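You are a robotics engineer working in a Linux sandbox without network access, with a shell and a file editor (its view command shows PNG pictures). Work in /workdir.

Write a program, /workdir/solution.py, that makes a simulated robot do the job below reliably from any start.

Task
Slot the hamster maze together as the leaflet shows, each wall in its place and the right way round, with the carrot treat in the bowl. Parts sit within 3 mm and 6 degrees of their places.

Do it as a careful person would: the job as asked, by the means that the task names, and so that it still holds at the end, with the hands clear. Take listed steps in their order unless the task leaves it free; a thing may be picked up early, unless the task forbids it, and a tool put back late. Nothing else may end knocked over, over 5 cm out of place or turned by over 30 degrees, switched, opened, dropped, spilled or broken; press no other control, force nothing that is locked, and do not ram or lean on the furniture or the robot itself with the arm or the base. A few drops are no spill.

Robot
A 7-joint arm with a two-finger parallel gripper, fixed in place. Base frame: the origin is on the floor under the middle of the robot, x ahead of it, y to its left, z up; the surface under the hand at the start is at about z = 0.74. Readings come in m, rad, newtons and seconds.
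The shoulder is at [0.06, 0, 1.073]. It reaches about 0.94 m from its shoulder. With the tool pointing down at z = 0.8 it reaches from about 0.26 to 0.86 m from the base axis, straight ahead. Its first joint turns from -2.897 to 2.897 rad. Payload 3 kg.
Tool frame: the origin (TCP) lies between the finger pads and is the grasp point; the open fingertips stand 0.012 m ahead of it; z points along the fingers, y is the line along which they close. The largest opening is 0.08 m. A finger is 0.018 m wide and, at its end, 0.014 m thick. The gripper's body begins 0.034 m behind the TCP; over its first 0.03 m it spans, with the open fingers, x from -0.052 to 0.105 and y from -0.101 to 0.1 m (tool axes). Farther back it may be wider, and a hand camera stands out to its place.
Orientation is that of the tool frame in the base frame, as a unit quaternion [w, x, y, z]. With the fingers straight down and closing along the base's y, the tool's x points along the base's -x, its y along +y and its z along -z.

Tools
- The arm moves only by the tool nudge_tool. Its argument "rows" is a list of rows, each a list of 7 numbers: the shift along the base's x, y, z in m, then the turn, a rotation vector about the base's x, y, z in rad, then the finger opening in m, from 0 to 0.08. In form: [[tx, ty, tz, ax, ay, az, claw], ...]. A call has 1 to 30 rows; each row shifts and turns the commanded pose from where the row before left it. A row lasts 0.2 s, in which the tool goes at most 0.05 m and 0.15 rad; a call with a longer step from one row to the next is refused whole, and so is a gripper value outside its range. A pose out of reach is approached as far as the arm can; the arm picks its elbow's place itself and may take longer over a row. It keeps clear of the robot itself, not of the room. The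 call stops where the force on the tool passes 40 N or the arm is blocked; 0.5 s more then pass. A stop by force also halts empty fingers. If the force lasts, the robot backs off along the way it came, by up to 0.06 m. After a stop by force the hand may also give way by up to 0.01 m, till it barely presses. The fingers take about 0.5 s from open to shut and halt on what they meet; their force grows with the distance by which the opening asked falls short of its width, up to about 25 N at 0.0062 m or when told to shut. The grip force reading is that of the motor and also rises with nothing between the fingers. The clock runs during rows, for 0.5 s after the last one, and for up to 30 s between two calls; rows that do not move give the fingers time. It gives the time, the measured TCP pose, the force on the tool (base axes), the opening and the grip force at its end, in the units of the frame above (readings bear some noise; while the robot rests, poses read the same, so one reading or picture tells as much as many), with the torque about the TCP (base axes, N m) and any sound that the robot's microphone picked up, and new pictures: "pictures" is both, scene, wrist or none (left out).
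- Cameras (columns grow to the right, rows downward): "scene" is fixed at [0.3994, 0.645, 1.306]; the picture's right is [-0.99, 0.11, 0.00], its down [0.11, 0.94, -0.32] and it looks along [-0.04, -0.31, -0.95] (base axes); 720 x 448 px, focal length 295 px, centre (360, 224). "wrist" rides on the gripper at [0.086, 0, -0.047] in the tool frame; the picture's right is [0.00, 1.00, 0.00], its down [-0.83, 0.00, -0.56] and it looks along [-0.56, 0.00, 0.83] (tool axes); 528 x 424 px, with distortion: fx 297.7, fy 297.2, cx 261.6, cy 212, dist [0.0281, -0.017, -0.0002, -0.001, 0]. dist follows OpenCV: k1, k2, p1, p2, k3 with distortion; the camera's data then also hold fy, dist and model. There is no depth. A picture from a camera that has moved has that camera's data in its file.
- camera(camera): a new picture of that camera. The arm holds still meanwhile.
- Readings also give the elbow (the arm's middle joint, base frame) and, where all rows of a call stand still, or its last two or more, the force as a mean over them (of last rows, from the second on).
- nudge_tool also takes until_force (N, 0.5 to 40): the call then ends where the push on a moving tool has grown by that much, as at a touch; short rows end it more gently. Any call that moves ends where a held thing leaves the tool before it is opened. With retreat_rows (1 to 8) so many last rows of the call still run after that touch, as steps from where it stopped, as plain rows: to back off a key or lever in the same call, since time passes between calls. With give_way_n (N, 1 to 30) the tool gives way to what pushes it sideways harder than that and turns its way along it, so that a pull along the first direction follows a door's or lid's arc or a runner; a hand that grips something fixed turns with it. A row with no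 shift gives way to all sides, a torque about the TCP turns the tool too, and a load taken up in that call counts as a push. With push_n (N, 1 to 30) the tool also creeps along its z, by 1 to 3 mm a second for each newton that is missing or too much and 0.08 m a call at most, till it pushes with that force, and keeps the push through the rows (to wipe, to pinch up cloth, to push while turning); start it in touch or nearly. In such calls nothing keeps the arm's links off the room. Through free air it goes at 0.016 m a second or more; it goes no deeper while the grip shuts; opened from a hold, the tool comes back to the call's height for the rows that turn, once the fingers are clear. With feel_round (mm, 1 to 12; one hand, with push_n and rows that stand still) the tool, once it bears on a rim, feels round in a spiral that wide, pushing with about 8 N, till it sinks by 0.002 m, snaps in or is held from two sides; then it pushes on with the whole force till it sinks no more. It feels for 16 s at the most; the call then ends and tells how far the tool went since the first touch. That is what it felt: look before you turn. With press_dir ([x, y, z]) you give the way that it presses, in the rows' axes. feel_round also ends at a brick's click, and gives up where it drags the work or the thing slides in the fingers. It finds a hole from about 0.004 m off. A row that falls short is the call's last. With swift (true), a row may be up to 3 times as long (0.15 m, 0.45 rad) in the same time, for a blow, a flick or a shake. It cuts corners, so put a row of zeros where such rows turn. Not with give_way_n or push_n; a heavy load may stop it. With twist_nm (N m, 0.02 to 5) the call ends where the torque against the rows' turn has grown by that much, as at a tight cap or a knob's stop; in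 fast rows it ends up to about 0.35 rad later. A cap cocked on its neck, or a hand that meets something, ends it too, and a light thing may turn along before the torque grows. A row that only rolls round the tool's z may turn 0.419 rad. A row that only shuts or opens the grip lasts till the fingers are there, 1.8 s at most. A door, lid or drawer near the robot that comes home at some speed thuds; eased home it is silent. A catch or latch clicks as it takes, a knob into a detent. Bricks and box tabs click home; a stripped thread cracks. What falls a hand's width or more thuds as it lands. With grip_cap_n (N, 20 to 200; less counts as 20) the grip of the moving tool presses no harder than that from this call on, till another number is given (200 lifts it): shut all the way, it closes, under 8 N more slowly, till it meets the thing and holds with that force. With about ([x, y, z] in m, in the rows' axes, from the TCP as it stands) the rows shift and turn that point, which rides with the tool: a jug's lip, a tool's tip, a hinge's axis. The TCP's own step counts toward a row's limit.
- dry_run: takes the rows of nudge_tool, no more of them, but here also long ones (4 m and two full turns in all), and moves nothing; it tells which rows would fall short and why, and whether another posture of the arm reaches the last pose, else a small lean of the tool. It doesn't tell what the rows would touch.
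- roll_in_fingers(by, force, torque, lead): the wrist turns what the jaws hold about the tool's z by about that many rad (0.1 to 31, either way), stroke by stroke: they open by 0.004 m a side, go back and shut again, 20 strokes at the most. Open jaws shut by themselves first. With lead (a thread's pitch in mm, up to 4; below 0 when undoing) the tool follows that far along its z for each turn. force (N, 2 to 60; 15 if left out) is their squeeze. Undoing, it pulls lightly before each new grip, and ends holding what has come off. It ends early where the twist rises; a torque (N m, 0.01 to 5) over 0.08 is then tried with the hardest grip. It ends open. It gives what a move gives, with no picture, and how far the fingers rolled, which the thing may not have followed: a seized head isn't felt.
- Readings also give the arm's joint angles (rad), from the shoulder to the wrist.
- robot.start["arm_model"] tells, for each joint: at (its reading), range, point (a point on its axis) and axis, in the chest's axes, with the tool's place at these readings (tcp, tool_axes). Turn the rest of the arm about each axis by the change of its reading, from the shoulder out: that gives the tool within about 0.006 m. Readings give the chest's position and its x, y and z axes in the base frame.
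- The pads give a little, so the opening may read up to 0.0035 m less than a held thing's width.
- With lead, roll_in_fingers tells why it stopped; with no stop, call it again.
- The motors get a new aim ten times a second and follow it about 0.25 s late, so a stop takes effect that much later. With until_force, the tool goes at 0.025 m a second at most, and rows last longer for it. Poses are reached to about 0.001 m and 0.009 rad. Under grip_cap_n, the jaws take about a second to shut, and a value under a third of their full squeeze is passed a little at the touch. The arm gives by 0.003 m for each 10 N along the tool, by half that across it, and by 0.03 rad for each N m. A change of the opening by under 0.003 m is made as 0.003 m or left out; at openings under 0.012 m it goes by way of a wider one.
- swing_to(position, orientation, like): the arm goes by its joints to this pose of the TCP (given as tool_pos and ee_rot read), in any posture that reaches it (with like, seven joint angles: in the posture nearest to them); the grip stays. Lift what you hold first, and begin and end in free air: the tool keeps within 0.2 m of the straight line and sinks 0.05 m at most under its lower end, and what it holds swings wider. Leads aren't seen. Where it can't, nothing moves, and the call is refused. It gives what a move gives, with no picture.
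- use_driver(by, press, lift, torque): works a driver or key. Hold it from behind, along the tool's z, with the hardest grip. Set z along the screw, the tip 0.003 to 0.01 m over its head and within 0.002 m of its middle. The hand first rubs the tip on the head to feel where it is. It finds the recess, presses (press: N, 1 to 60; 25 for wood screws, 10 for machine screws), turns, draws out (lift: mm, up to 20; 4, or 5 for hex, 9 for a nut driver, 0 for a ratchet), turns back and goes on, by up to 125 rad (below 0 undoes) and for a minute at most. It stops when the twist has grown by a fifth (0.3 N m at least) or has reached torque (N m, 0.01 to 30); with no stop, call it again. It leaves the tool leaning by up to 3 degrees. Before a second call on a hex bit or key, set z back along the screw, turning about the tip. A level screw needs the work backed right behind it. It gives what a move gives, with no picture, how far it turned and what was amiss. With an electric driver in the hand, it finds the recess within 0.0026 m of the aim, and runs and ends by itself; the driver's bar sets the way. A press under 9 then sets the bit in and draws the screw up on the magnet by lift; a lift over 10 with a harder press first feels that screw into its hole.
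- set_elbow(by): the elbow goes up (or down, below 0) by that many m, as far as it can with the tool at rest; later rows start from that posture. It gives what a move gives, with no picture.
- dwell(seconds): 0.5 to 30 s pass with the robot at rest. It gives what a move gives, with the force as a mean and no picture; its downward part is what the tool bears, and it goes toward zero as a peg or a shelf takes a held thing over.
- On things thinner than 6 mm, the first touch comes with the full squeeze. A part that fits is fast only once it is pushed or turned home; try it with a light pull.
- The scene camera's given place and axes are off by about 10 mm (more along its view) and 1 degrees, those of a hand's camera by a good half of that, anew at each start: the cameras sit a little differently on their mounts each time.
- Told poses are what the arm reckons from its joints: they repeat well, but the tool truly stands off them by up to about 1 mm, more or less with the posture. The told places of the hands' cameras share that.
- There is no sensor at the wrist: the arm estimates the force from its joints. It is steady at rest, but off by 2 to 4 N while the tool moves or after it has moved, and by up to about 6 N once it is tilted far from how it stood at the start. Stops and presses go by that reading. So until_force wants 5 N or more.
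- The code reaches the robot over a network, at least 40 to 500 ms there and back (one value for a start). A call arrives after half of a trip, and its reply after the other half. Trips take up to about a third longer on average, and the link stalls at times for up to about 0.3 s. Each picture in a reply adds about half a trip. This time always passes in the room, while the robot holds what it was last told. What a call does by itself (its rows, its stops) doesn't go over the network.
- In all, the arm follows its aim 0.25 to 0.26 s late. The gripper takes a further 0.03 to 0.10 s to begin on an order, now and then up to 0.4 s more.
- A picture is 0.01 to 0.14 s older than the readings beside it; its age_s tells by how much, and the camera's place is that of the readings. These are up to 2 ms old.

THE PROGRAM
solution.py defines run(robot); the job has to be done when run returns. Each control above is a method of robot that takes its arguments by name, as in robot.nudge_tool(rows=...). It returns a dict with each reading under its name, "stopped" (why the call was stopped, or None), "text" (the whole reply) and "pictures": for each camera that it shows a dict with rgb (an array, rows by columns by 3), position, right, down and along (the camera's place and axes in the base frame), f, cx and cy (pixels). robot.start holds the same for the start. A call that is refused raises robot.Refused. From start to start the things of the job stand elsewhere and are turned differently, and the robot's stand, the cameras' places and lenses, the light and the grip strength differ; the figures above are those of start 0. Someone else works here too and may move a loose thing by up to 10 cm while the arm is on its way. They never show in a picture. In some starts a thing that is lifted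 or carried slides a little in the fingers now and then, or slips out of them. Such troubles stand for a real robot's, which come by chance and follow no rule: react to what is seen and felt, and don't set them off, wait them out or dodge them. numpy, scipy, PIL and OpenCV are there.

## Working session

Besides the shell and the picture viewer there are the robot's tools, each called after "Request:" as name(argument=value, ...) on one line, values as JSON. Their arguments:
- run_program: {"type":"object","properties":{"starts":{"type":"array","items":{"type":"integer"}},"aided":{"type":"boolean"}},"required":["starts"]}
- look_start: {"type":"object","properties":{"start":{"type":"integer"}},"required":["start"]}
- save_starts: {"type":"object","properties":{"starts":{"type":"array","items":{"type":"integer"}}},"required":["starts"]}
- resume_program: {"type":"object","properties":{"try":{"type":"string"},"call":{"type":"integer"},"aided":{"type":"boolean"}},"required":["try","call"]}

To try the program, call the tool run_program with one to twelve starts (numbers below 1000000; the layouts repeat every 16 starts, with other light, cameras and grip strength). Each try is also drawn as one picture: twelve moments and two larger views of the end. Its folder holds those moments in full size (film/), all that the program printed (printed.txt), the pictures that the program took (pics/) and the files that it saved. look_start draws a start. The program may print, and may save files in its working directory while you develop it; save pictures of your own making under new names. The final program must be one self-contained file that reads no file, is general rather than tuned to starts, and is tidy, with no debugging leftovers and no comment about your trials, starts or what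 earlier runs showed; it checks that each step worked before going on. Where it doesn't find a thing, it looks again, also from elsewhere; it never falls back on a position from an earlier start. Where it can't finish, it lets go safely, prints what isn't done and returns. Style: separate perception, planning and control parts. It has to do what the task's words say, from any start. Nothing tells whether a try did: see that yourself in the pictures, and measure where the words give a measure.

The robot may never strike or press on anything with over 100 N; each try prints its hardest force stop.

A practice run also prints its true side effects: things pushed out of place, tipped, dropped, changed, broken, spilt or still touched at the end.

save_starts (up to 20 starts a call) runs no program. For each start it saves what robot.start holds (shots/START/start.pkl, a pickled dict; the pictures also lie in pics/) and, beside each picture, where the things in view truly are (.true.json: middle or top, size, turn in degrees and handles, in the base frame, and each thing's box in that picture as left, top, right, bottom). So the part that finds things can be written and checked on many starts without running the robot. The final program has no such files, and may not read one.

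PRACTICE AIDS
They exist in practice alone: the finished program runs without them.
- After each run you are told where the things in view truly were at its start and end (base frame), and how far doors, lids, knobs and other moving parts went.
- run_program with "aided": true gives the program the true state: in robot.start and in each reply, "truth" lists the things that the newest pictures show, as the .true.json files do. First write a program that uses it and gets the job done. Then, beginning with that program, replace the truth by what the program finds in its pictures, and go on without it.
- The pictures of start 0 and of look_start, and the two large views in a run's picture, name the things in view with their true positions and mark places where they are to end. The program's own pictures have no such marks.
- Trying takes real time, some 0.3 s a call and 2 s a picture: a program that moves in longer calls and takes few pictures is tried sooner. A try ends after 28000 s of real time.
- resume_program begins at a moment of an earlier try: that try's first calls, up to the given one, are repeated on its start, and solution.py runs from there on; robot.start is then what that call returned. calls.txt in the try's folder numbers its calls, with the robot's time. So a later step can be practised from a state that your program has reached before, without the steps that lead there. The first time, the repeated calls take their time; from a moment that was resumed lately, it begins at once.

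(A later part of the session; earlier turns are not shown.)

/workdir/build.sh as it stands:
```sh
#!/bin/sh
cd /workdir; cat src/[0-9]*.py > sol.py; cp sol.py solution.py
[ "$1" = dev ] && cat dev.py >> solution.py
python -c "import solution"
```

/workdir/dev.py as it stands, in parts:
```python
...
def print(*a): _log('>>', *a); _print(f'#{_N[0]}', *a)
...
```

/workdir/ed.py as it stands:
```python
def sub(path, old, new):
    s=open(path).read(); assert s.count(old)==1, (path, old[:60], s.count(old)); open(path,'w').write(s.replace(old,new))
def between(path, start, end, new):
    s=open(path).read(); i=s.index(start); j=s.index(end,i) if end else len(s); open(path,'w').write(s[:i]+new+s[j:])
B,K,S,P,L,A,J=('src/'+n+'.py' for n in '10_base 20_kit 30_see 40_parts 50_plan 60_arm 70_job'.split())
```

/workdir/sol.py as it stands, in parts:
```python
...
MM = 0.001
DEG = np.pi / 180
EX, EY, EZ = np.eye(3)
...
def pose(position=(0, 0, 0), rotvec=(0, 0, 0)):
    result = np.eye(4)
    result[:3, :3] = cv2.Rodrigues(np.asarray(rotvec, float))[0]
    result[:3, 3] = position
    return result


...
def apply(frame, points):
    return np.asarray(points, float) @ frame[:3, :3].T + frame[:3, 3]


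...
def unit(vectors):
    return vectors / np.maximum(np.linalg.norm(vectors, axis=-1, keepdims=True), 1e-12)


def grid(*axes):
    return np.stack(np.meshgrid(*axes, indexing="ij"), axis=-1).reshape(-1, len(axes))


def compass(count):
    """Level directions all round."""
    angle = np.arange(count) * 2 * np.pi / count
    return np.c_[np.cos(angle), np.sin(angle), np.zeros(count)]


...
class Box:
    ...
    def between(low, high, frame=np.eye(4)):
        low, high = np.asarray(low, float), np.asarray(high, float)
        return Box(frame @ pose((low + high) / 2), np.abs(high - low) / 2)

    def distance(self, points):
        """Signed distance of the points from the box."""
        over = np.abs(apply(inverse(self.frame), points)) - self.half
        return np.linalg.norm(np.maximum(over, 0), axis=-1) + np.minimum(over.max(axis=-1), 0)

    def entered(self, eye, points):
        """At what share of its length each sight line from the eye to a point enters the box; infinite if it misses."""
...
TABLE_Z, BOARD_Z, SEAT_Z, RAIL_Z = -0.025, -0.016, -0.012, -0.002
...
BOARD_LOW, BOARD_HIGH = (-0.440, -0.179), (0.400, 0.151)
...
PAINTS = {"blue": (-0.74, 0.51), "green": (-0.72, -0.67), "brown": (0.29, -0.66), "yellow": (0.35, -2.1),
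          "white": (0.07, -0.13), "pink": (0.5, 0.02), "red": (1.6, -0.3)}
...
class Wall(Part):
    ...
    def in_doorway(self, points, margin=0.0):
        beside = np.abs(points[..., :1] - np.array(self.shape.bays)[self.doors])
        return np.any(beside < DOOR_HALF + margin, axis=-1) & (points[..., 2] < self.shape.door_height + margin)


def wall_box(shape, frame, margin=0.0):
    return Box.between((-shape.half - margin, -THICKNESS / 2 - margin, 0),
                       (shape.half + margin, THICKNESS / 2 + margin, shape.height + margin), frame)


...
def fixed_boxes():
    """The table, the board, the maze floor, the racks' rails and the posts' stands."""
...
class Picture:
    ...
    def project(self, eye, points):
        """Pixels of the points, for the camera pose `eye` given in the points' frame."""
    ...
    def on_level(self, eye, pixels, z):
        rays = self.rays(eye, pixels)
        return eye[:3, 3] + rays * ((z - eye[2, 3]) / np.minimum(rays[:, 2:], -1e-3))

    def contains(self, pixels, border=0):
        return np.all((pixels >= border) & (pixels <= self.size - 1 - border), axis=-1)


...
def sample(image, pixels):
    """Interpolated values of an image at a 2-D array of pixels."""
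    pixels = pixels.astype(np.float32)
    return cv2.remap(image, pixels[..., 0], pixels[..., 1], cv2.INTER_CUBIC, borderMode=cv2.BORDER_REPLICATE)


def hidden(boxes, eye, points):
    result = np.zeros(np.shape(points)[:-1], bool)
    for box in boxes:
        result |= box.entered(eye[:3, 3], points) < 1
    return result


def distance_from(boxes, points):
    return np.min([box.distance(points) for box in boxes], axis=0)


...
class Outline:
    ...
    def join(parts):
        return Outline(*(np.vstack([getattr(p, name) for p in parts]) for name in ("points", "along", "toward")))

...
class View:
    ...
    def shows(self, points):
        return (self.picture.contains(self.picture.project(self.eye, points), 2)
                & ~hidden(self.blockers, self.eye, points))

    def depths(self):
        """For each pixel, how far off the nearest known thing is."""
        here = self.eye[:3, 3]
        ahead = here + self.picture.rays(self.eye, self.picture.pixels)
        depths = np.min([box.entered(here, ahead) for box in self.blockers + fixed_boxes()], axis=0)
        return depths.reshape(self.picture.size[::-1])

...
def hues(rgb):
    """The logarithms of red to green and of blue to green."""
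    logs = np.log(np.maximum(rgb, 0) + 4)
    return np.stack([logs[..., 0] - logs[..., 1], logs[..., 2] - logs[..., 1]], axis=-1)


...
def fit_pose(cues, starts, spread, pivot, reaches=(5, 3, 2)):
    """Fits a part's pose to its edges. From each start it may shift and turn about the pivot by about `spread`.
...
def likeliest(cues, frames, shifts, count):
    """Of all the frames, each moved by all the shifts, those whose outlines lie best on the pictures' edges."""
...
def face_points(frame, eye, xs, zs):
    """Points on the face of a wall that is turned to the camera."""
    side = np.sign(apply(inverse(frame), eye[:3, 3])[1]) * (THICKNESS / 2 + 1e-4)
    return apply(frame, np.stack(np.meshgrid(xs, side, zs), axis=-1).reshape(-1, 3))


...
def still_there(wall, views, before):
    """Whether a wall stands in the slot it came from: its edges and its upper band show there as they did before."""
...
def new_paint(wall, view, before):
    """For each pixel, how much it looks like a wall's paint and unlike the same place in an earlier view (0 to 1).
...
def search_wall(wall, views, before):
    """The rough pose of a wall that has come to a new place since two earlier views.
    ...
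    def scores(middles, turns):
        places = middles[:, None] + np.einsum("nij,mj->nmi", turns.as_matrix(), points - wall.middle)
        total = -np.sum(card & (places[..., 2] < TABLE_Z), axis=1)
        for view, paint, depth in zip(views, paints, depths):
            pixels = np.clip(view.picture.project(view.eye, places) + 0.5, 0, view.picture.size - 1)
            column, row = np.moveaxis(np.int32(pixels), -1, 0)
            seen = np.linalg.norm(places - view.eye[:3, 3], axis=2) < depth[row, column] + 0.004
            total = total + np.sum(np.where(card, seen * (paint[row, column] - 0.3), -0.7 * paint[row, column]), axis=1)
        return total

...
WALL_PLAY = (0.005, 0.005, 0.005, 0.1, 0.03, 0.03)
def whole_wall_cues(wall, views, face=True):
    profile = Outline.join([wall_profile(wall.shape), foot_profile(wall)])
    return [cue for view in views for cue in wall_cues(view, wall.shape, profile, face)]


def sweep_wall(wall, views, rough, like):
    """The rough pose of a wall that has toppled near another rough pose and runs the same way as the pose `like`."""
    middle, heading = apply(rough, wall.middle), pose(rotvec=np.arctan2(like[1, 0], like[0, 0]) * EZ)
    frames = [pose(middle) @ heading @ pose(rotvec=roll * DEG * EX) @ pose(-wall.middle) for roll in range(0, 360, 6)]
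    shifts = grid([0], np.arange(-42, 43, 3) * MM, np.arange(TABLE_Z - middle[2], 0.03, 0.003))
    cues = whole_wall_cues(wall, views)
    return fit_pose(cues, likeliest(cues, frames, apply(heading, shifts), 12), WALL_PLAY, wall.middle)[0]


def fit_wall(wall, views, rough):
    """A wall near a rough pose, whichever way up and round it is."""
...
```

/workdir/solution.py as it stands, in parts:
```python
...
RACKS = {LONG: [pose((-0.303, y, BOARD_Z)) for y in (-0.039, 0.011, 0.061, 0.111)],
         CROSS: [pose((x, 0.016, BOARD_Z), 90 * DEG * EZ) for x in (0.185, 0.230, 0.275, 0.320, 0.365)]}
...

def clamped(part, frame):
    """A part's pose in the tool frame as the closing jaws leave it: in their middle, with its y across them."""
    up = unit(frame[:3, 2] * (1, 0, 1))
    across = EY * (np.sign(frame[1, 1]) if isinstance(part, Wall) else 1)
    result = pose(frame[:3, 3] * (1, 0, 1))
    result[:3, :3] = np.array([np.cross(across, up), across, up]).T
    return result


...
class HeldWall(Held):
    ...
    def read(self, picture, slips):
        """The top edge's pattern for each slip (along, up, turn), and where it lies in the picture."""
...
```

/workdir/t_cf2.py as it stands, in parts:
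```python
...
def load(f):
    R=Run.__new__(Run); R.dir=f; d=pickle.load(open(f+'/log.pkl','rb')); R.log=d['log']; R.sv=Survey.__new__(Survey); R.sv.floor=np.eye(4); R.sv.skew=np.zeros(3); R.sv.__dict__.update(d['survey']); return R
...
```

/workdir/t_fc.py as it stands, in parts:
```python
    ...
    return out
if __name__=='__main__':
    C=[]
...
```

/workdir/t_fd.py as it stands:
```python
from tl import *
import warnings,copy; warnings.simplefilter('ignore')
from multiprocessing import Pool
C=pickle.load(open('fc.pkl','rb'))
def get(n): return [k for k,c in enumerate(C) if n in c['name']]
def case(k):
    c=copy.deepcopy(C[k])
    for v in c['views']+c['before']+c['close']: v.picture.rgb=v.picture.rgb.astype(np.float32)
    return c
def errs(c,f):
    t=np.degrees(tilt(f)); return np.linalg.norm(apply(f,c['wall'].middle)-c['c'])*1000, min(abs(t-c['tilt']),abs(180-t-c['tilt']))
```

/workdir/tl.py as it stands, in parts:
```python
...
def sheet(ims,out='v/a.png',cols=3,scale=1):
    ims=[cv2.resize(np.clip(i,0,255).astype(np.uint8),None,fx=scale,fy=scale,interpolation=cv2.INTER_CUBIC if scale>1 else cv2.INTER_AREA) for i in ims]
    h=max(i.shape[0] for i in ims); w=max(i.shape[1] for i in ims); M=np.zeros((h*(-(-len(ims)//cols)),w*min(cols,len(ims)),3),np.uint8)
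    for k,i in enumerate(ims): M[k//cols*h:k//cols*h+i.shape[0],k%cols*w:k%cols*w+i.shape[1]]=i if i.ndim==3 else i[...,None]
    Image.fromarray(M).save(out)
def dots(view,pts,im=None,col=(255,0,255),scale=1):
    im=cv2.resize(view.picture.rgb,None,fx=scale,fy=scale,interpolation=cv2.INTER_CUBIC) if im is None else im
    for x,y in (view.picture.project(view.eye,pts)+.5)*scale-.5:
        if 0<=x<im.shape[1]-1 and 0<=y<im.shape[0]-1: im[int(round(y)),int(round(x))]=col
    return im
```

View /workdir/v/a.png

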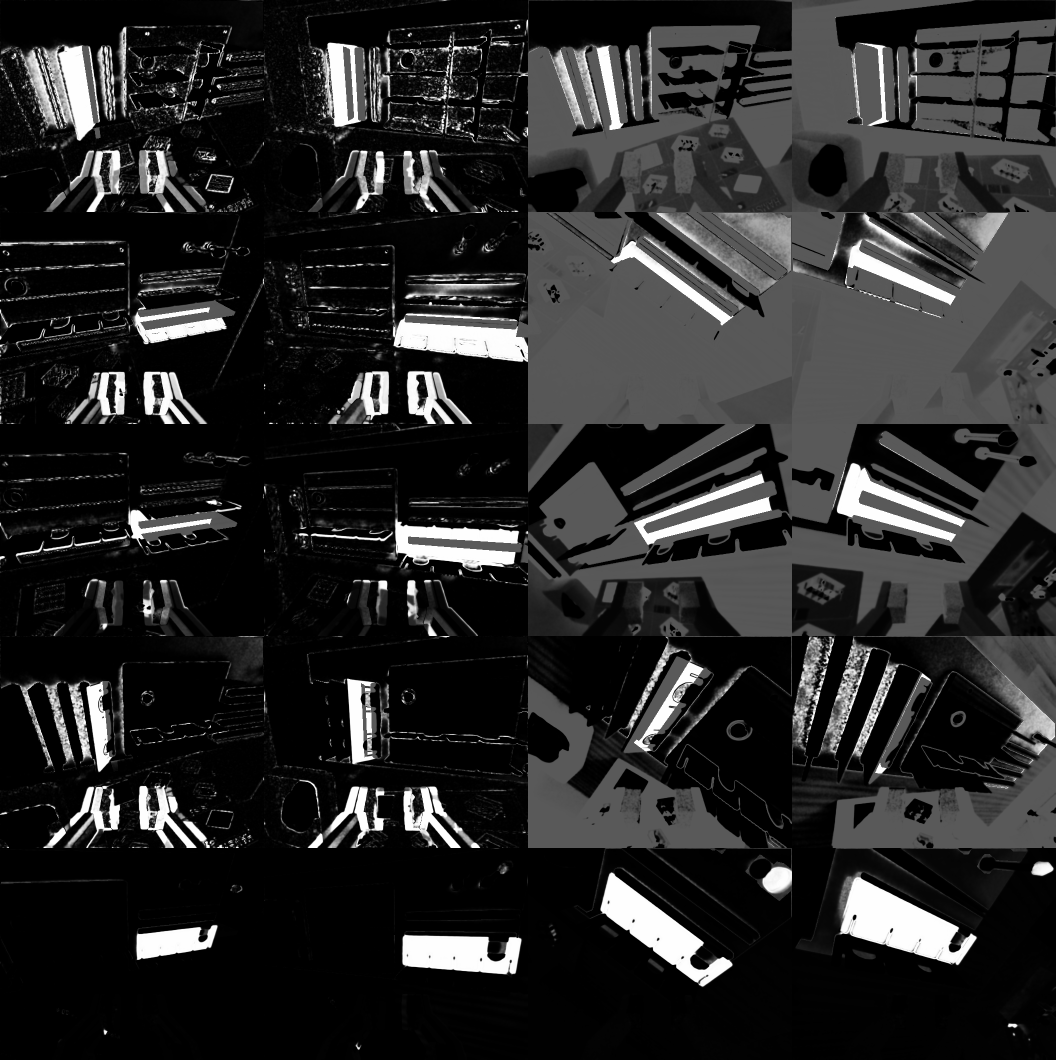

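```bash
cd /workdir && cat > t_fe.py <<'E'
from t_fd import *
def paint2(wall, view, before=None):
    picture, now = view.picture, cv2.GaussianBlur(view.picture.rgb, (0, 0), 1.2)
    logs, ground = np.log(now + 10), picture.on_level(view.eye, picture.pixels, BOARD_Z + 1e-4).reshape(now.shape)
    unlike = np.ones(now.shape[:2])
    if wall.colour in ("brown", "white"):
        mat = np.all((ground[..., :2] > BOARD_LOW) & (ground[..., :2] < BOARD_HIGH), axis=-1)
        mat = ndimage.binary_erosion(mat & ~hidden(view.blockers + fixed_boxes(), view.eye, ground), iterations=2)
        warmth = logs @ (1, -0.7, 0)
        unlike = np.where(mat, np.clip((warmth - np.median(warmth[mat]) - 0.08) / 0.12, 0, 1), 0.33)
    if before is not None:
        level = picture.on_level(view.eye, picture.pixels, 0.0).reshape(now.shape)
        then = sample(cv2.GaussianBlur(before.picture.rgb, (0, 0), 1.2), before.picture.project(before.eye, level))
        change = logs - np.log(np.maximum(then, 0) + 10)
        change -= np.median(change, axis=(0, 1))
        change = np.tanh((np.linalg.norm(change - 0.7 * change.mean(axis=2, keepdims=True), axis=2) / 0.08) ** 2)
        stood = hidden([wall_box(wall.shape, wall.rest, 0.004)], view.eye, ground)
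        unlike = np.where(stood, unlike, change * np.where(unlike == 0.33, 1, unlike))
    paint = np.array(PAINTS[wall.colour])
    misfit = np.min([np.linalg.norm(hues(now) - gloss * paint, axis=2) for gloss in (0.55, 0.8, 1.1)], axis=0)
    return unlike * np.exp(-(misfit / (0.2 + 0.15 * np.linalg.norm(paint))) ** 4)
def skyline(boxes):
    cell, corner, sky = 0.002, np.array([-0.62, -0.3, 0]), 100.0
    ground = corner + cell * np.stack(np.meshgrid(range(620), range(300), 0, indexing="ij"), axis=-1)[:, :, 0]
    tops = sky * (1 - np.min([box.entered(sky * EZ, ground) for box in boxes], axis=0))
    tops = ndimage.maximum_filter(tops.clip(min=-0.1), 3)
    return lambda points: ndimage.map_coordinates(tops, (points - corner).T[:2] / cell, order=0, mode="nearest").T
def search2(wall, views, paints, depths, tops, AREA=1, W=0, RING=0, SUNK=0):
    shape, random = wall.shape, np.random.default_rng(0)
    points = grid(np.linspace(-1, 1, 29) * (shape.half + 0.005), [0], np.linspace(-0.005, shape.height + 0.005, 7))
    card = (wall_box(shape, np.eye(4)).distance(points) < 0) & ~wall.in_doorway(points)
    body = grid(np.linspace(-1, 1, 21) * shape.half, [0], np.linspace(0, shape.height, 9))
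    body = body[~wall.in_doorway(body)]
    inner = (np.abs(body[:,0])<shape.half-.01)&(np.abs(body[:,2]-shape.height/2)<shape.height/2-.015); ways=compass(6)
    def scores(middles, turns):
        places = middles[:, None] + np.einsum("nij,mj->nmi", turns.as_matrix(), points - wall.middle)
        total = -np.sum(card & (places[..., 2] < TABLE_Z), axis=1)*1.0
        if W or SUNK:
            arms = np.einsum("nij,mj->nmi", turns.as_matrix(), body - wall.middle)
            gaps = (middles[:, None] + arms)[..., 2] - tops(middles[:, None] + arms)
            if W: total-=W*np.maximum(np.maximum(gaps[..., None], arms @ ways.T).min(axis=1).max(axis=1) - 0.004, 0)
            total-=SUNK*np.mean(gaps[:, inner] < -0.004, axis=1)
        for view, paint, depth in zip(views, paints, depths):
            pixels = view.picture.project(view.eye, places) + 0.5; inside=view.picture.contains(pixels)
            column, row = np.moveaxis(np.int32(np.clip(pixels, 0, view.picture.size - 1)), -1, 0)
            seen = inside & (np.linalg.norm(places - view.eye[:3, 3], axis=2) < depth[row, column] + 0.004)
            sight = middles - view.eye[:3, 3]
            area = np.abs(np.sum(turns.apply(EY) * unit(sight), axis=1))**AREA
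            total = total + area * np.sum(np.where(card, seen * (paint[row, column] - 0.3), -RING * inside * paint[row, column]), axis=1)
        return total
    patches = cv2.GaussianBlur(paints[0]*(depths[0]>.2), (0, 0), 6).ravel() ** 4
    pixels = views[0].picture.pixels.reshape(-1, 2)[random.choice(len(patches), 12000, p=patches / patches.sum())]
    middles = views[0].picture.on_level(views[0].eye, pixels, random.uniform(TABLE_Z, 0.08, (len(pixels), 1)))
    turns = Rotation.from_euler("xz", random.uniform(-np.pi, np.pi, (len(pixels), 2)))
    for spread in 0.7 ** np.arange(9):
        s=scores(middles, turns); best = np.argsort(-s)[:int(20 + 280 * spread)]
        middles, turns = middles[np.resize(best, 4000)], turns[np.resize(best, 4000)]
        noise = spread * random.normal(size=(4000, 6)) * (np.arange(4000) >= len(best))[:, None]
        middles, turns = middles + 0.012 * noise[:, :3], turns * Rotation.from_rotvec(noise[:, 3:] * (0.3, 0.08, 0.08))
    return pose(middles[0], turns[0].as_rotvec()) @ pose(-wall.middle)
VAR=[dict(AREA=0,RING=.7),dict(AREA=1),dict(AREA=1,RING=.4),dict(AREA=1,W=2000,SUNK=150),dict(AREA=1,W=2000,SUNK=150,RING=.4)]
def one(k):
    c=case(k); w=c['wall']; V=c['views']; P_=[paint2(w,v,b) for v,b in zip(V,c['before'])]; D=[v.depths() for v in V]
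    tops=skyline(V[0].blockers[:-6]+fixed_boxes())
    return [errs(c,search_wall(w,V,c['before']))]+[errs(c,search2(w,V,P_,D,tops,**v)) for v in VAR]
def report(K,R,lim=(15,25)):
    R=np.array(R); bad=(R[...,0]>lim[0])|(R[...,1]>lim[1])
    for k,r,b in zip(K,R,bad):
        if b.any() and not C[k]['home']: print(f"{C[k]['name']:19s}t{C[k]['tilt']:<4}",' '.join(f"{a:3.0f}/{t:<3.0f}" for a,t in r))
    H=np.array([C[k]['home'] for k in K]); print('bad fallen',bad[~H].sum(0),'of',(~H).sum(),'bad home',bad[H].sum(0),'of',H.sum(),'median',np.median(R[~H],0).round(0).tolist())
if __name__=='__main__':
    K=[k for k,c in enumerate(C) if 'brown' in c['name'] or 'white' in c['name']]
    report(K,Pool(2).map(one,K,1))
E
time OMP_NUM_THREADS=1 python t_fe.py
```

```text
Still running in the background as job /tmp/bash_jobs.1000/8b4ae1fb7ffa (pid 10316).
```

```bash
cat /tmp/bash_jobs.1000/8b4ae1fb7ffa/std*
```

```text
real	10m55.627s
user	19m37.123s
sys	1m41.033s
055_11 brown cross t90    16/25   12/33    4/19    8/20    4/20    9/24 
055_11 brown cross t40    17/1     7/0     7/1     7/1     7/0     7/1  
055_12 brown long  t38    31/27   14/11   18/13   18/14   19/11   20/14 
055_13 white cross t21     5/19    5/4   283/63  288/57  296/44    7/4  
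055_13 brown cross t0     33/25   30/25    9/52   21/48   16/67   14/70 
055_14 brown long  t38    32/28   48/33   19/12   19/13   21/17   21/14 
055_2 brown long   t33    10/0     5/0    36/50   42/53   27/42   39/50 
055_2 brown cross  t15     6/5     9/10   13/20   14/18    3/4    16/27 
055_3 brown cross  t0      3/6     2/6    14/33   15/30    7/23    6/23 
055_3 brown cross  t40    40/22    9/1     9/2    16/21    9/0     9/0  
055_4 brown long   t38    27/5     6/5    38/45   23/44   46/32   16/18 
055_4 brown cross  t32    16/2    11/6    18/56   18/54   19/57   18/53 
055_5 brown long   t6     38/27   13/1    13/31   16/72   19/28   14/73 
055_5 brown cross  t90    26/24   13/29    6/18   10/25    6/13    7/19 
055_9 brown long   t38    31/30   48/33   19/14   19/14   20/13   20/13 
059_0 brown long   t37    32/27   47/33   19/16   19/15   20/17   20/16 
059_0 brown cross  t90     7/30    5/1     8/15    9/15    8/15    8/15 
059_1 brown long   t111   29/20   30/19   17/17   16/17   18/16   16/17 
059_10 brown long  t38    32/28   46/33   19/18   18/12   21/15   21/13 
059_10 brown cross t34    19/32    4/5     6/11    6/11    6/7     7/8  
059_11 brown long  t32    46/30    9/1    14/22   12/19   13/20   14/23 
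059_12 brown long  t90    48/56   22/68   14/1    14/15   13/18   14/16 
059_13 brown long  t33    43/31   12/6    14/19   15/21   15/18   15/19 
059_14 brown long  t90    47/58   23/69   19/1    11/15    7/2    11/15 
059_4 brown long   t37    22/4     9/5    43/44   38/40   30/35   20/19 
059_4 brown cross  t90    27/70   24/67    5/15    3/7     3/10    4/5  
059_5 brown long   t110   15/17   13/17   18/14   19/14   18/14   19/13 
059_7 brown long   t36    11/3    14/4    19/46   25/28   27/43   19/33 
059_9 brown long   t37    12/4    17/6    37/50   32/47   35/48   16/17 
bad fallen [23 12 18 19 17 17] of 36 bad home [8 5 6 6 4 4] of 8 median [[18.0, 19.0], [12.0, 6.0], [14.0, 15.0], [15.0, 16.0], [13.0, 15.0], [14.0, 15.0]]
```

```bash
cd /workdir && cat > t_ff.py <<'E'
from t_fe import *
def one(k):
    c=case(k); w=c['wall']; out=[]
    for v,b in zip(c['views'],c['before']):
        p=new_paint(w,v,b); ground=v.picture.on_level(v.eye,v.picture.pixels,BOARD_Z).reshape(v.picture.rgb.shape)
        near=hidden([Box.between((-w.shape.half,-.1,0),(w.shape.half,.1,w.shape.height),w.rest)],v.eye,ground)
        stood=hidden([wall_box(w.shape,w.rest,.004)],v.eye,ground)
        m=ndimage.binary_opening((p>.6)&near&~stood&(v.depths()>.2),iterations=2)
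        out.append(m.sum()/near.sum())
    return still_there(w,c['views'],c['before']),*out
if __name__=='__main__':
    K=range(len(C)); R=Pool(2).map(one,K,1)
    for k in K:
        if R[k][0] or C[k]['home']: print(C[k]['name'],'HOME' if C[k]['home'] else 'fallen',C[k]['tilt'],R[k][0],np.round(R[k][1:],3))
    print(sorted(round(sum(R[k][1:]),2) for k in K if not C[k]['home']))
E
time OMP_NUM_THREADS=1 python t_ff.py
```

```text
055_1 brown long HOME 0 True [0.   0.02]
055_1 white cross HOME 0 True [0. 0.]
055_1 brown cross HOME 0 True [0.   0.01]
055_10 blue long HOME 0 True [0. 0.]
055_10 brown long HOME 0 True [0. 0.]
055_10 green long HOME 0 True [0. 0.]
055_10 red cross HOME 0 True [0. 0.]
055_11 blue long HOME 0 True [0. 0.]
055_11 yellow long HOME 0 True [0. 0.]
055_13 blue long HOME 1 True [0. 0.]
055_13 brown long HOME 0 True [0.01 0.  ]
055_14 white cross HOME 0 True [0. 0.]
055_3 green long HOME 0 True [0. 0.]
055_3 pink cross HOME 0 True [0. 0.]
059_0 brown cross HOME 1 True [0. 0.]
059_1 blue long HOME 0 True [0. 0.]
059_10 brown cross fallen 34 True [0.26 0.18]
059_13 blue long HOME 2 True [0. 0.]
059_2 brown long HOME 0 True [0.   0.01]
059_2 yellow long HOME 2 True [0. 0.]
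059_4 brown cross fallen 90 True [0.24 0.12]
059_9 blue long HOME 2 True [0. 0.]
[np.float64(0.0), np.float64(0.01), np.float64(0.01), np.float64(0.02), np.float64(0.03), np.float64(0.03), np.float64(0.04), np.float64(0.05), np.float64(0.05), np.float64(0.07), np.float64(0.09), np.float64(0.09), np.float64(0.1), np.float64(0.1), np.float64(0.11), np.float64(0.12), np.float64(0.12), np.float64(0.12), np.float64(0.13), np.float64(0.17), np.float64(0.18), np.float64(0.19), np.float64(0.2), np.float64(0.21), np.float64(0.22), np.float64(0.23), np.float64(0.25), np.float64(0.26), np.float64(0.27), np.float64(0.29), np.float64(0.31), np.float64(0.32), np.float64(0.33), np.float64(0.33), np.float64(0.33), np.float64(0.33), np.float64(0.33), np.float64(0.33), np.float64(0.33), np.float64(0.36), np.float64(0.36), np.float64(0.36), np.float64(0.36), np.float64(0.36), np.float64(0.36), np.float64(0.4), np.float64(0.41), np.float64(0.42), np.float64(0.43), np.float64(0.43), np.float64(0.48), np.float64(0.48), np.float64(0.5), np.float64(0.52), np.float64(0.57), np.float64(0.59), np.float64(0.61), np.float64(0.61), np.float64(0.61), np.float64(0.61), np.float64(0.75)]
real	2m15.119s
user	4m15.779s
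sys	0m7.538s
```

```bash
cd /workdir && cat > t_ff.py <<'E'
from t_fe import *
def stats(w,views,before):
    out=[]; face=[]
    for v,b in zip(views,before):
        p=paint2(w,v,b); ground=v.picture.on_level(v.eye,v.picture.pixels,BOARD_Z).reshape(v.picture.rgb.shape)
        near=hidden([Box.between((-w.shape.half,-.1,0),(w.shape.half,.1,w.shape.height),w.rest)],v.eye,ground)&~hidden(v.blockers,v.eye,ground)
        stood=hidden([wall_box(w.shape,w.rest,.004)],v.eye,ground)
        m=ndimage.binary_opening((p>.6)&near&~stood,iterations=2)
        out.append(m.sum()/near.sum())
        s=w.shape; pts=face_points(w.rest, v.eye, np.add.outer(s.bays, np.arange(-0.024, 0.025, 0.004)).ravel(), np.linspace(s.door_height + 0.004, s.height - 0.004, 6))
        pts=pts[v.shows(pts)]
        face.append(np.mean(sample(np.float32(p),v.picture.project(v.eye,pts)[None])<.15) if len(pts) else -1)
    return still_there(w,views,before),np.round(out,2),np.round(face,2)
def one(k):
    c=case(k); return stats(c['wall'],c['views'],c['before'])
if __name__=='__main__':
    K=range(len(C)); R=Pool(2).map(one,K,1)
    for k in K:
        if C[k]['home'] or R[k][1].sum()<.1: print(C[k]['name'],'HOME' if C[k]['home'] else 'fallen',C[k]['tilt'],*R[k])
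    C.clear()
    for c in pickle.load(open('fw.pkl','rb')):
        r=stats(c['wall'],c['views'],c['before'])
        if not c['fallen'] or r[1].sum()<.1: print(c['name'],c['fallen'],*r)
E
time OMP_NUM_THREADS=1 python t_ff.py
```

```text
055_0 red cross fallen 15 False [0.05 0.  ] [1. 1.]
055_1 blue long fallen 4 False [0.01 0.07] [0.67 1.  ]
055_1 brown long HOME 0 True [0.   0.02] [0.   0.04]
055_1 white cross HOME 0 True [0. 0.] [0.85 0.  ]
055_1 brown cross HOME 0 True [0. 0.] [0. 0.]
055_10 blue long HOME 0 True [0. 0.] [0.03 0.11]
055_10 brown long HOME 0 True [0. 0.] [0. 0.]
055_10 green long HOME 0 True [0. 0.] [0.01 0.  ]
055_10 red cross HOME 0 True [0. 0.] [0.01 0.  ]
055_11 blue long HOME 0 True [0. 0.] [0.03 0.7 ]
055_11 yellow long HOME 0 True [0. 0.] [0.01 0.  ]
055_12 brown long fallen 38 False [0.01 0.06] [0. 0.]
055_13 blue long HOME 1 True [0. 0.] [0.04 0.18]
055_13 brown long HOME 0 True [0. 0.] [0.02 0.03]
055_14 brown long fallen 38 False [0.01 0.09] [0. 0.]
055_14 white cross HOME 0 True [0. 0.] [0.59 0.  ]
055_2 brown cross fallen 15 False [0.01 0.  ] [0.83 0.  ]
055_3 green long HOME 0 True [0. 0.] [0.01 0.03]
055_3 brown cross fallen 0 False [0.03 0.  ] [0.82 0.  ]
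055_3 pink cross HOME 0 True [0. 0.] [0. 0.]
055_5 blue long fallen 9 False [0. 0.] [1. 1.]
055_5 brown long fallen 6 False [0.01 0.05] [0.11 0.73]
055_9 brown long fallen 38 False [0.01 0.09] [0. 0.]
055_9 green long fallen 5 False [0.06 0.03] [0.52 1.  ]
059_0 brown long fallen 37 False [0.01 0.09] [0. 0.]
059_0 green long fallen 0 False [0. 0.] [0.12 0.65]
059_0 brown cross HOME 1 True [0. 0.] [0. 0.]
059_1 blue long HOME 0 True [0. 0.] [0.02 0.09]
059_1 brown long fallen 111 False [0.   0.03] [0.16 0.8 ]
059_10 brown long fallen 38 False [0.01 0.09] [0. 0.]
059_11 brown long fallen 32 False [0.01 0.09] [0. 0.]
059_13 blue long HOME 2 True [0. 0.] [0.01 0.19]
059_2 brown long HOME 0 True [0. 0.] [0. 0.]
059_2 yellow long HOME 2 True [0. 0.] [0.03 0.04]
059_4 green long fallen 90 False [0.   0.01] [1. 1.]
059_5 blue long fallen 1 False [0.01 0.01] [0.31 0.99]
059_5 brown long fallen 110 False [0.   0.04] [0.22 0.72]
059_9 blue long HOME 2 True [0. 0.] [0.04 0.18]
023_102 blue long 49 False True [0. 0.] [0.03 0.78]
024_121 brown cross 82 True False [0.09 0.  ] [0.89 0.  ]
036_28 blue long 24 False True [0. 0.] [0.01 0.43]
041_28 green long 49 False True [0. 0.] [0.03 0.04]
042_127 pink cross 128 False True [0. 0.] [0.02 0.  ]
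042_130 blue long 30 False True [0. 0.] [0.   0.12]
042_130 blue long 37 True False [0. 0.] [1. 1.]
043_147 brown cross 83 False True [0. 0.] [0.02 0.  ]
044_145 yellow long 64 False True [0. 0.] [0. 0.]
044_145 red cross 84 False True [0. 0.] [0. 0.]
053_184 green long 53 False True [0. 0.] [0.01 0.02]
053_184 brown cross 88 False True [0.03 0.  ] [0.06 0.  ]
053_190 brown long 50 False True [0.04 0.1 ] [0. 0.]
053_190 green long 75 False True [0. 0.] [0. 0.]
053_190 green long 88 False True [0. 0.] [0.01 0.01]
053_190 green long 100 False True [0. 0.] [0. 0.]
053_190 green long 108 False False [0.02 0.  ] [0.12 0.43]
053_193 brown cross 86 False True [0.02 0.  ] [0. 0.]
054_197 red cross 72 True False [0. 0.] [1. 1.]
054_199 green long 51 False True [0. 0.] [0.01 0.01]
054_201 brown long 41 False True [0. 0.] [0. 0.]
054_201 red cross 87 False True [0. 0.] [0.01 0.01]
054_202 brown cross 82 False True [0. 0.] [0. 0.]
real	3m18.586s
user	5m17.782s
sys	0m4.189s
```

```bash
cd /workdir && cat > t_fh.py <<'E'
from t_fe import *
def rests(wall, heading, obstacles):
    """The poses near a frame in which a wall that runs along its x can come to rest, either way up."""
    along = np.outer(np.linspace(-0.8, 0.8, 45), wall.shape.half * EX)
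    section = np.stack(np.meshgrid(0, np.arange(-0.13, 0.131, MM), np.arange(-0.03, 0.13, MM), indexing="ij"), axis=-1)[0]
    near = [box for box in obstacles if box.distance(apply(heading, along)).min() < 0.15]
    room = np.min([distance_from(near, apply(heading, section + step)) for step in along], axis=0)
    middles, found = section[42:-42:3, 3:-42:3].reshape(-1, 3), []
    for roll in np.arange(0, 180, 5) * DEG:
        turn = pose(rotvec=roll * EX)
        line = np.outer(np.linspace(-0.5, 0.5, 29), turn[:3, 2] * wall.shape.height)
        rows, columns = np.moveaxis(np.int32((middles[:, None] + line - section[0, 0])[..., 1:] / MM + 0.5).clip(0), -1, 0)
        gaps = room[rows, columns]
        borne = np.maximum(gaps[:, :15].min(axis=1), gaps[:, 14:].min(axis=1)) < 0.004
        found += [heading @ pose(middle) @ turn @ pose(-wall.middle) for middle in middles[borne & (gaps.min(axis=1) > -0.0005)]]
    return found
def one(k):
    c=case(k); w=c['wall']; V=c['views']+c['close']; t0=time.time()
    rough=search_wall(w,c['views'],c['before']); m=apply(rough,w.middle)
    H=pose((*m[:2],0),np.arctan2(w.rest[1,0],w.rest[0,0])*EZ)
    F=rests(w,H,V[0].blockers[:-6]+fixed_boxes()); t1=time.time()
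    ee=np.array([errs(c,f) for f in F]); d=np.array([np.linalg.norm(((apply(f,w.middle)-c['c'])@H[:3,1:3])) for f in F])*1000; j=np.argmin(d+ee[:,1]*.6)
    return f"{c['name']:19s}t{c['tilt']:<4} n{len(F)} nearest {d[j]:.0f}/{ee[j,1]:.0f} along {(c['c']-m)@H[:3,0]*1000:.0f} across {(c['c']-m)@H[:3,1]*1000:.0f} {t1-t0:.0f}s"
if __name__=='__main__':
    K=[k for k,c in enumerate(C) if not c['home']][::3]
    print('\n'.join(Pool(2).map(one,K,1)))
E
time OMP_NUM_THREADS=1 python t_fh.py
```

```text
055_0 green long   t5    n390 nearest 36/25 along 4 across 2 6s
055_1 blue long    t4    n734 nearest 8/26 along 2 across 0 6s
055_11 brown cross t40   n522 nearest 3/0 along 11 across 2 6s
055_13 yellow long t105  n534 nearest 9/10 along 3 across 2 5s
055_13 brown cross t0    n59 nearest 2/90 along 2 across 8 6s
055_14 brown long  t38   n520 nearest 2/2 along -5 across -20 5s
055_2 yellow long  t90   n146 nearest 1/0 along -1 across 4 5s
055_3 brown cross  t40   n516 nearest 3/0 along 11 across -1 6s
055_4 green long   t90   n227 nearest 1/0 along -4 across 1 6s
055_5 brown long   t6    n870 nearest 9/24 along -3 across 2 5s
055_9 brown long   t38   n513 nearest 2/2 along -8 across -20 6s
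059_0 blue long    t22   n869 nearest 3/2 along 2 across 1 6s
059_0 brown cross  t90   n197 nearest 1/0 along 3 across -6 5s
059_10 brown cross t34   n501 nearest 1/1 along 3 across 12 6s
059_13 brown long  t33   n723 nearest 1/3 along -4 across -2 5s
059_14 blue long   t64   n474 nearest 7/1 along -4 across -2 5s
059_2 green long   t90   n437 nearest 1/0 along -4 across 1 5s
059_4 green long   t90   n840 nearest 6/0 along -3 across 3 6s
059_5 blue long    t1    n622 nearest 16/34 along -1 across -1 6s
059_7 white cross  t49   n580 nearest 3/1 along -5 across -2 6s
059_9 brown cross  t90   n664 nearest 1/0 along 3 across -4 6s
real	1m2.091s
user	1m47.374s
sys	0m10.544s
```

```bash
cd /workdir && cat > t_fi.py <<'E'
from t_fh import *
def sweep2(wall, views, rough, like, N=12):
    m=apply(rough,wall.middle); H=pose((*m[:2],0),np.arctan2(like[1,0],like[0,0])*EZ)
    F=rests(wall,H,views[0].blockers[:-6]+fixed_boxes())
    F=F+[f@pose(wall.middle,np.pi*EX)@pose(-wall.middle) for f in F]
    cues=whole_wall_cues(wall,views)
    S=likeliest(cues,F,np.outer(np.arange(-24,25,2),H[:3,0])*MM,N)
    return [fit_pose(cues,[s],WALL_PLAY,wall.middle) for s in S]
def one(k):
    c=case(k); w=c['wall']; V=c['views']+c['close']; t0=time.time()
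    rough=search_wall(w,c['views'],c['before']); R=sweep2(w,V,rough,w.rest); t1=time.time()
    f,s=max(R,key=lambda r:r[1]); f2,s2=fit_wall(w,V,f)
    return f"{c['name']:19s}t{c['tilt']:<4}{len(V)} "+' '.join('%.0f/%.0f:%.2f'%(*errs(c,f),s) for f,s in R[:6])+' => %.0f/%.0f:%.2f'%(*errs(c,f2),s2)+f" {t1-t0:.0f}s"
if __name__=='__main__':
    K=get('059_11 brown')+get('059_12 brown')+get('059_14 brown')+get('059_10 brown cross')+get('059_4 brown cross')+get('055_0 red')+get('055_11 brown')
    print('\n'.join(Pool(2).map(one,K,1)))
E
time OMP_NUM_THREADS=1 python t_fi.py
```

```text
059_11 brown long  t32  6 1/3:0.67 1/3:0.61 3/5:0.55 3/8:0.53 9/15:0.40 10/18:0.37 => 1/3:0.67 15s
059_12 brown long  t90  6 61/86:0.31 1/1:0.79 62/86:0.33 1/1:0.78 62/87:0.34 1/1:0.79 => 1/1:0.79 16s
059_14 brown long  t90  6 63/85:0.35 63/86:0.35 71/85:0.35 2/1:0.77 63/86:0.34 65/89:0.33 => 2/1:0.79 21s
059_10 brown cross t34  2 6/3:0.57 6/4:0.70 1/2:0.80 1/2:0.73 1/2:0.78 1/2:0.78 => 1/2:0.80 10s
059_4 brown cross  t90  2 2/0:0.86 2/0:0.89 2/1:0.87 2/1:0.74 2/1:0.87 5/8:0.69 => 2/0:0.89 12s
055_0 red cross    t15  6 86/27:0.31 86/27:0.31 86/27:0.28 86/27:0.31 86/27:0.28 85/27:0.24 => 14/14:0.47 29s
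055_11 brown cross t90  4 1/0:0.78 1/0:0.75 5/0:0.65 1/0:0.79 1/0:0.77 1/0:0.80 => 1/0:0.81 14s
055_11 brown cross t40  6 1/0:0.87 1/0:0.90 1/0:0.84 1/0:0.88 7/2:0.61 1/0:0.88 => 1/0:0.89 18s
real	1m31.142s
user	2m48.024s
sys	0m5.018s
```

```bash
cd /workdir && python - <<'E'
from ed import *
s=open(P).read()
a=s.index('def sweep_wall'); b=s.index('def clamped')
s=s[:a]+'''def resting_poses(wall, heading, obstacles):
    """The poses near a level frame in which a wall that runs along the frame's x can lie or lean on something."""
    section = np.moveaxis(np.mgrid[0:1, -130:131, -30:130], 0, -1)[0] * MM
    along = np.outer(np.linspace(-0.8, 0.8, 45), wall.shape.half * EX)
    near = [box for box in obstacles if box.distance(apply(heading, along)).min() < 0.15]
    room = np.min([distance_from(near, apply(heading, section + step)) for step in along], axis=0)
    middles, found = section[42:-42:3, 3:-42:3].reshape(-1, 3), []
    for turn in (pose(rotvec=roll * DEG * EX) for roll in range(0, 360, 5)):
        lines = middles[:, None] + np.outer(np.linspace(-1, 1, 29), apply(turn, wall.middle))
        gaps = ndimage.map_coordinates(room, (lines - section[0, 0]).T[1:] / MM, order=0, mode="nearest")
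        rests = (gaps.min(axis=0) > -0.0005) & (np.maximum(gaps[:15].min(axis=0), gaps[14:].min(axis=0)) < 0.004)
        found += [heading @ pose(middle) @ turn @ pose(-wall.middle) for middle in middles[rests]]
    return found


def best_wall(wall, cues, starts):
    """The best fit of a wall from these starts, and its share of edges, which counts less if it is mostly hidden."""
    def fit(start):
        frame, share = fit_pose(cues, [start], WALL_PLAY, wall.middle)
        return frame, share * min(np.mean([cue.view.shows(apply(frame, card)) for cue in cues]) / 0.25, 1)

    card = grid(np.linspace(-1, 1, 15) * wall.shape.half, [0], np.linspace(0.005, wall.shape.height - 0.005, 6))
    return max(map(fit, starts), key=lambda result: result[1])


def sweep_wall(wall, views, rough, like):
    """The rough pose of a wall that has come to rest near another rough pose and runs the same way as `like`."""
    heading = pose(apply(rough, wall.middle) * (1, 1, 0), np.arctan2(like[1, 0], like[0, 0]) * EZ)
    frames = resting_poses(wall, heading, views[0].blockers + fixed_boxes()) + [wall.home]
    frames += [slot for slot in RACKS[wall.shape] if distance_from(views[0].blockers, apply(slot, wall.middle)) > 0.005]
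    cues, shifts = whole_wall_cues(wall, views), np.outer(np.arange(-30, 31, 2) * MM, heading[:3, 0])
    return best_wall(wall, cues, likeliest(cues, frames, shifts, 16))[0]


def fit_wall(wall, views, rough):
    """A wall near a rough pose, whichever way up and round it is."""
    turns = [Rotation.from_euler("xz", turn, degrees=True).as_rotvec()
             for turn in product(np.add.outer((0, 180), range(-24, 25, 6)).ravel(), (0, 180))]
    around = grid(*[np.arange(-6, 7, 3)] * 2, np.arange(-9, 10, 3)) * MM
    lengthwise = np.outer(np.arange(-66, 67, 2), rough[:3, 0]) * MM
    frame, share = rough, 0.0
    for shifts, face in ((around, True), (lengthwise, True), (around, True), (around, False)):
        cues = whole_wall_cues(wall, views, face)
        starts = likeliest(cues, [frame @ pose(wall.middle, turn) @ pose(-wall.middle) for turn in turns], shifts, 8)
        frame, share = max((frame, share), best_wall(wall, cues, starts), key=lambda result: result[1])
    return frame, share


def locate_wall(wall, views, rough):
    """A wall near a rough pose. If it doesn't fit well there, it is sought more widely by its edges alone."""
    best = fit_wall(wall, views, rough)
    for like in (wall.rest, rough):
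        if best[1] < 0.7:
            best = max(best, fit_wall(wall, views, sweep_wall(wall, views, rough, like)), key=lambda result: result[1])
    return best


'''+s[b:]
open(P,'w').write(s)
E
./build.sh dev; cp old/solution_plain_052.py solution.py; cat > t_fj.py <<'E'
from t_fd import *
def one(k):
    c=case(k); w=c['wall']; V=c['views']+c['close']; t0=time.time()
    rough=search_wall(w,c['views'],c['before']); f,s=locate_wall(w,V[:4],rough); e=errs(c,f)
    out=f"{c['name']:19s}t{c['tilt']:<4}{len(V)} "+'%.0f/%.0f -> %.0f/%.0f:%.2f'%(*errs(c,rough),*e,s)
    bad=e[0]>3.5 or e[1]>5 or s<.65 or (f[2,2]<-.5)!=(c['tilt']>120)
    if bad and len(V)>4: f,s=locate_wall(w,V,rough); out+=' -> %.0f/%.0f:%.2f'%(*errs(c,f),s)
    if bad: f,s=locate_wall(w,V,w.rest); out+=' rest-> %.0f/%.0f:%.2f'%(*errs(c,f),s)
    return bad,out+f" up{f[2,2]:.1f} {time.time()-t0:.0f}s",s
if __name__=='__main__':
    K=[k for k,c in enumerate(C) if not c['home']] if len(sys.argv)<2 else sum((get(n) for n in sys.argv[1:]),[])
    R=Pool(2).map(one,K,1); print('\n'.join(r[1] for r in R if r[0])); print(len(R),sorted(round(float(r[2]),2) for r in R if not r[0]))
E
(OMP_NUM_THREADS=1 python t_fj.py > fj.txt 2>&1 &) ; sleep 570; cat fj.txt
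```

```text
(no output)
```

```bash
cd /workdir && for d in runs/059_start*; do echo -n "${d#runs/059_}: "; grep -E "^ (right|shove|pinch|trestle|rack$)|LET GO|^>>" $d/log.txt | sed -E 's/>> ([a-z]+) ([lc]).*LET GO.*/|\1\2/; s/^>>.*/!/; s/^ (right|shove|pinch|trestle|rack).*/\1/' | uniq -c | awk '{printf "%s%s ", $2, ($1>1?"x"$1:"")}'; echo; done; sleep 240; cat fj.txt
```

```text
start0: |bluel pinch rack |brownl right |greenl |browncx2 trestle pinch rack ! 
start1: |bluel |brownl !x18 
start10: |brownl rightx2 |brownc !x18 
start11: ! |brownl shovex2 !x3 
start12: |brownl !x2 
start13: ! |bluel |brownl right |greenl trestle pinch rack ! rack |brownc shove trestle pinch rack ! 
start14: |bluel pinch rack ! rack ! pinch rack |brownl !x2 
start2: |bluel pinch rack |brownl |greenl trestle pinch rack |yellowl |brownc shovex2 trestle shove !x9 pinch ! pinch !x4 
start4: |brownl right |greenl shove trestle pinch rackx2 |redc right |brownc !x18 
start5: |bluel pinch rack |brownl !x18 
start7: |brownl right |whitec rightx10 shovex3 !x6 
start9: ! |bluel |brownl right |redc right |brownc shovex2 trestle !x3 
```

```bash
cd /workdir && for i in $(seq 56); do [ -s fj.txt ] && break; sleep 10; done; cat fj.txt; cat src/60_arm.py | sed -n 30,106p
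```

```text
055_0 green long   t5   6 6/4 -> 1/0:0.54 -> 1/0:0.54 rest-> 99/84:0.40 up0.0 131s
055_0 red cross    t15  6 16/2 -> 82/19:0.40 -> 100/8:0.41 rest-> 100/8:0.41 up1.0 180s
055_13 white cross t21  6 5/19 -> 2/4:0.61 -> 5/1:0.65 rest-> 5/1:0.65 up0.9 157s
055_13 red cross   t40  4 17/15 -> 5/0:0.73 rest-> 5/0:0.73 up0.8 35s
055_13 brown cross t0   6 33/25 -> 1/0:0.49 -> 1/0:0.69 rest-> 362/53:0.51 up0.6 102s
055_14 red cross   t40  4 16/15 -> 4/1:0.71 rest-> 4/1:0.73 up0.8 29s
055_3 brown cross  t0   6 3/6 -> 2/1:0.57 -> 2/1:0.55 rest-> 420/54:0.50 up-0.6 86s
055_9 green long   t5   6 3/3 -> 2/0:0.58 -> 2/0:0.60 rest-> 163/5:0.42 up1.0 134s
059_0 green long   t0   2 21/20 -> 3/4:0.56 rest-> 20/4:0.60 up-1.0 44s
059_11 brown long  t32  6 46/30 -> 4/0:0.72 -> 1/3:0.67 rest-> 1/4:0.68 up0.8 142s
059_12 brown long  t90  6 48/56 -> 64/85:0.61 -> 1/1:0.80 rest-> 2/0:0.78 up-0.0 88s
059_13 brown long  t33  4 43/31 -> 5/3:0.65 rest-> 5/2:0.69 up0.8 88s
059_14 brown long  t90  6 47/58 -> 68/84:0.52 -> 2/1:0.79 rest-> 66/87:0.39 up-1.0 136s
059_5 blue long    t1   6 1/4 -> 2/0:0.58 -> 2/0:0.59 rest-> 31/25:0.39 up-0.9 160s
059_9 red cross    t40  4 21/15 -> 4/1:0.71 rest-> 5/0:0.72 up0.8 58s
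61 [0.67, 0.68, 0.68, 0.71, 0.71, 0.72, 0.73, 0.74, 0.74, 0.74, 0.76, 0.77, 0.78, 0.78, 0.78, 0.78, 0.8, 0.8, 0.8, 0.8, 0.8, 0.81, 0.81, 0.81, 0.81, 0.82, 0.82, 0.82, 0.82, 0.83, 0.84, 0.84, 0.85, 0.85, 0.86, 0.86, 0.86, 0.86, 0.89, 0.89, 0.89, 0.9, 0.9, 0.91, 0.91, 0.93]

    @property
    def gap(self):
        return self.reply["finger_gap"]

    @property
    def joints(self):
        return np.array(self.reply["joint angles"])

    def as_told(self, target):
        return turned(self.frame @ target, -self.skew)

    def call(self, control, **arguments):
        try:
            return control(**arguments)
        except self.robot.Refused as refusal:
            self.commanded = tool_pose(self.reply)
            raise Trouble(f"the robot refused a call ({refusal})") from refusal

    def move(self, *poses, pace=0.04, rest=1, **options):
        """Goes straight through the poses at up to `pace` m a row. Returns why it was stopped, or None."""
        rows = []
        for goal in map(self.as_told, poses):
            shift, rotvec = difference(goal, self.commanded)
            count = max(1, int(np.ceil(max(np.linalg.norm(shift) / pace, np.linalg.norm(rotvec) / self.TURN_A_ROW))))
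            shares = np.r_[0.5, np.ones(count - 1), 0.5] / count if count > 1 else [1.0]
            rows += [[*(share * shift), *(share * rotvec), self.opening] for share in shares]
            self.commanded = goal
        rows = np.array(rows + [[0] * 6 + [self.opening]] * rest, float)
        for part in np.array_split(rows, -(-len(rows) // 30)):
            self.reply = self.call(self.robot.nudge_tool, rows=part.tolist(), **options)
            stopped = self.reply["stopped"] or (self.OUT_OF_REACH if self.OUT_OF_REACH in self.reply["text"] else None)
            if stopped:
                self.commanded = tool_pose(self.reply)
                if "left the tool" in stopped:
                    raise Trouble("it slipped out of the fingers")
                return stopped
        return None

    def swing(self, target, joints):
        """Goes to a pose by the joints, into the posture that is nearest to the given one."""
        goal = self.as_told(target)
        x, y, z, w = Rotation.from_matrix(goal[:3, :3]).as_quat().tolist()
        self.reply = self.call(self.robot.swing_to, position=goal[:3, 3].tolist(), orientation=[w, x, y, z],
                               like=joints.tolist())
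        self.commanded = tool_pose(self.reply)

    def lower(self, z, force=6.0, pace=0.005):
        """Goes straight down to a height, or until the tool meets something. Returns whether it met something."""
        return bool(self.move(at_height(self.aim, z), pace=pace, until_force=force))

    def rub(self, poses, force, way=-EZ):
        """Goes through the poses while it presses one way with a steady force."""
        way = self.frame[:3, :3] @ way
        self.move(*poses, push_n=force, press_dir=way.tolist(), rest=2)
        self.commanded = shifted(tool_pose(self.reply), force * self.GIVE * way)

    def press(self, force):
        self.rub([self.aim] * 8, force)

    def grip(self, opening):
        self.opening = opening
        return self.move()

    def settle(self):
        """In free air: brings the elbow back up if it has wandered aside, and the tool to its aim if it has drifted."""
        if abs(self.joints[2]) > 0.7:
            self.reply = self.call(self.robot.set_elbow, by=0.2)
        aim, (shift, turn) = self.aim, difference(self.aim, self.tool)
        if np.linalg.norm(shift) > 0.0015 or np.linalg.norm(turn) > 0.7 * DEG:
            self.commanded = tool_pose(self.reply)
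            self.move(aim, rest=2)

    def look(self):
        return Picture(self.call(self.robot.camera, camera="wrist")["pictures"]["wrist"], self.gap)
```

```bash
cd /workdir && cat > t_x.py <<'E'
from t_fd import *
ims=[]
for k in get('055_0 red'):
    c=case(k); w=c['wall']; print(c['c']*1000,c['tilt'],w.rest[:3,3])
    for v in c['views']+c['close']: ims.append(dots(v,c['c']+np.outer(np.linspace(-.1,.1,30),w.rest[:3,0]),im=255*(v.picture.rgb/255)**.7))
sheet(ims,cols=3,scale=.7)
E
python t_x.py
```

```text
[286.6   19.08  17.59] 15 [ 0.32  0.02 -0.02]
```

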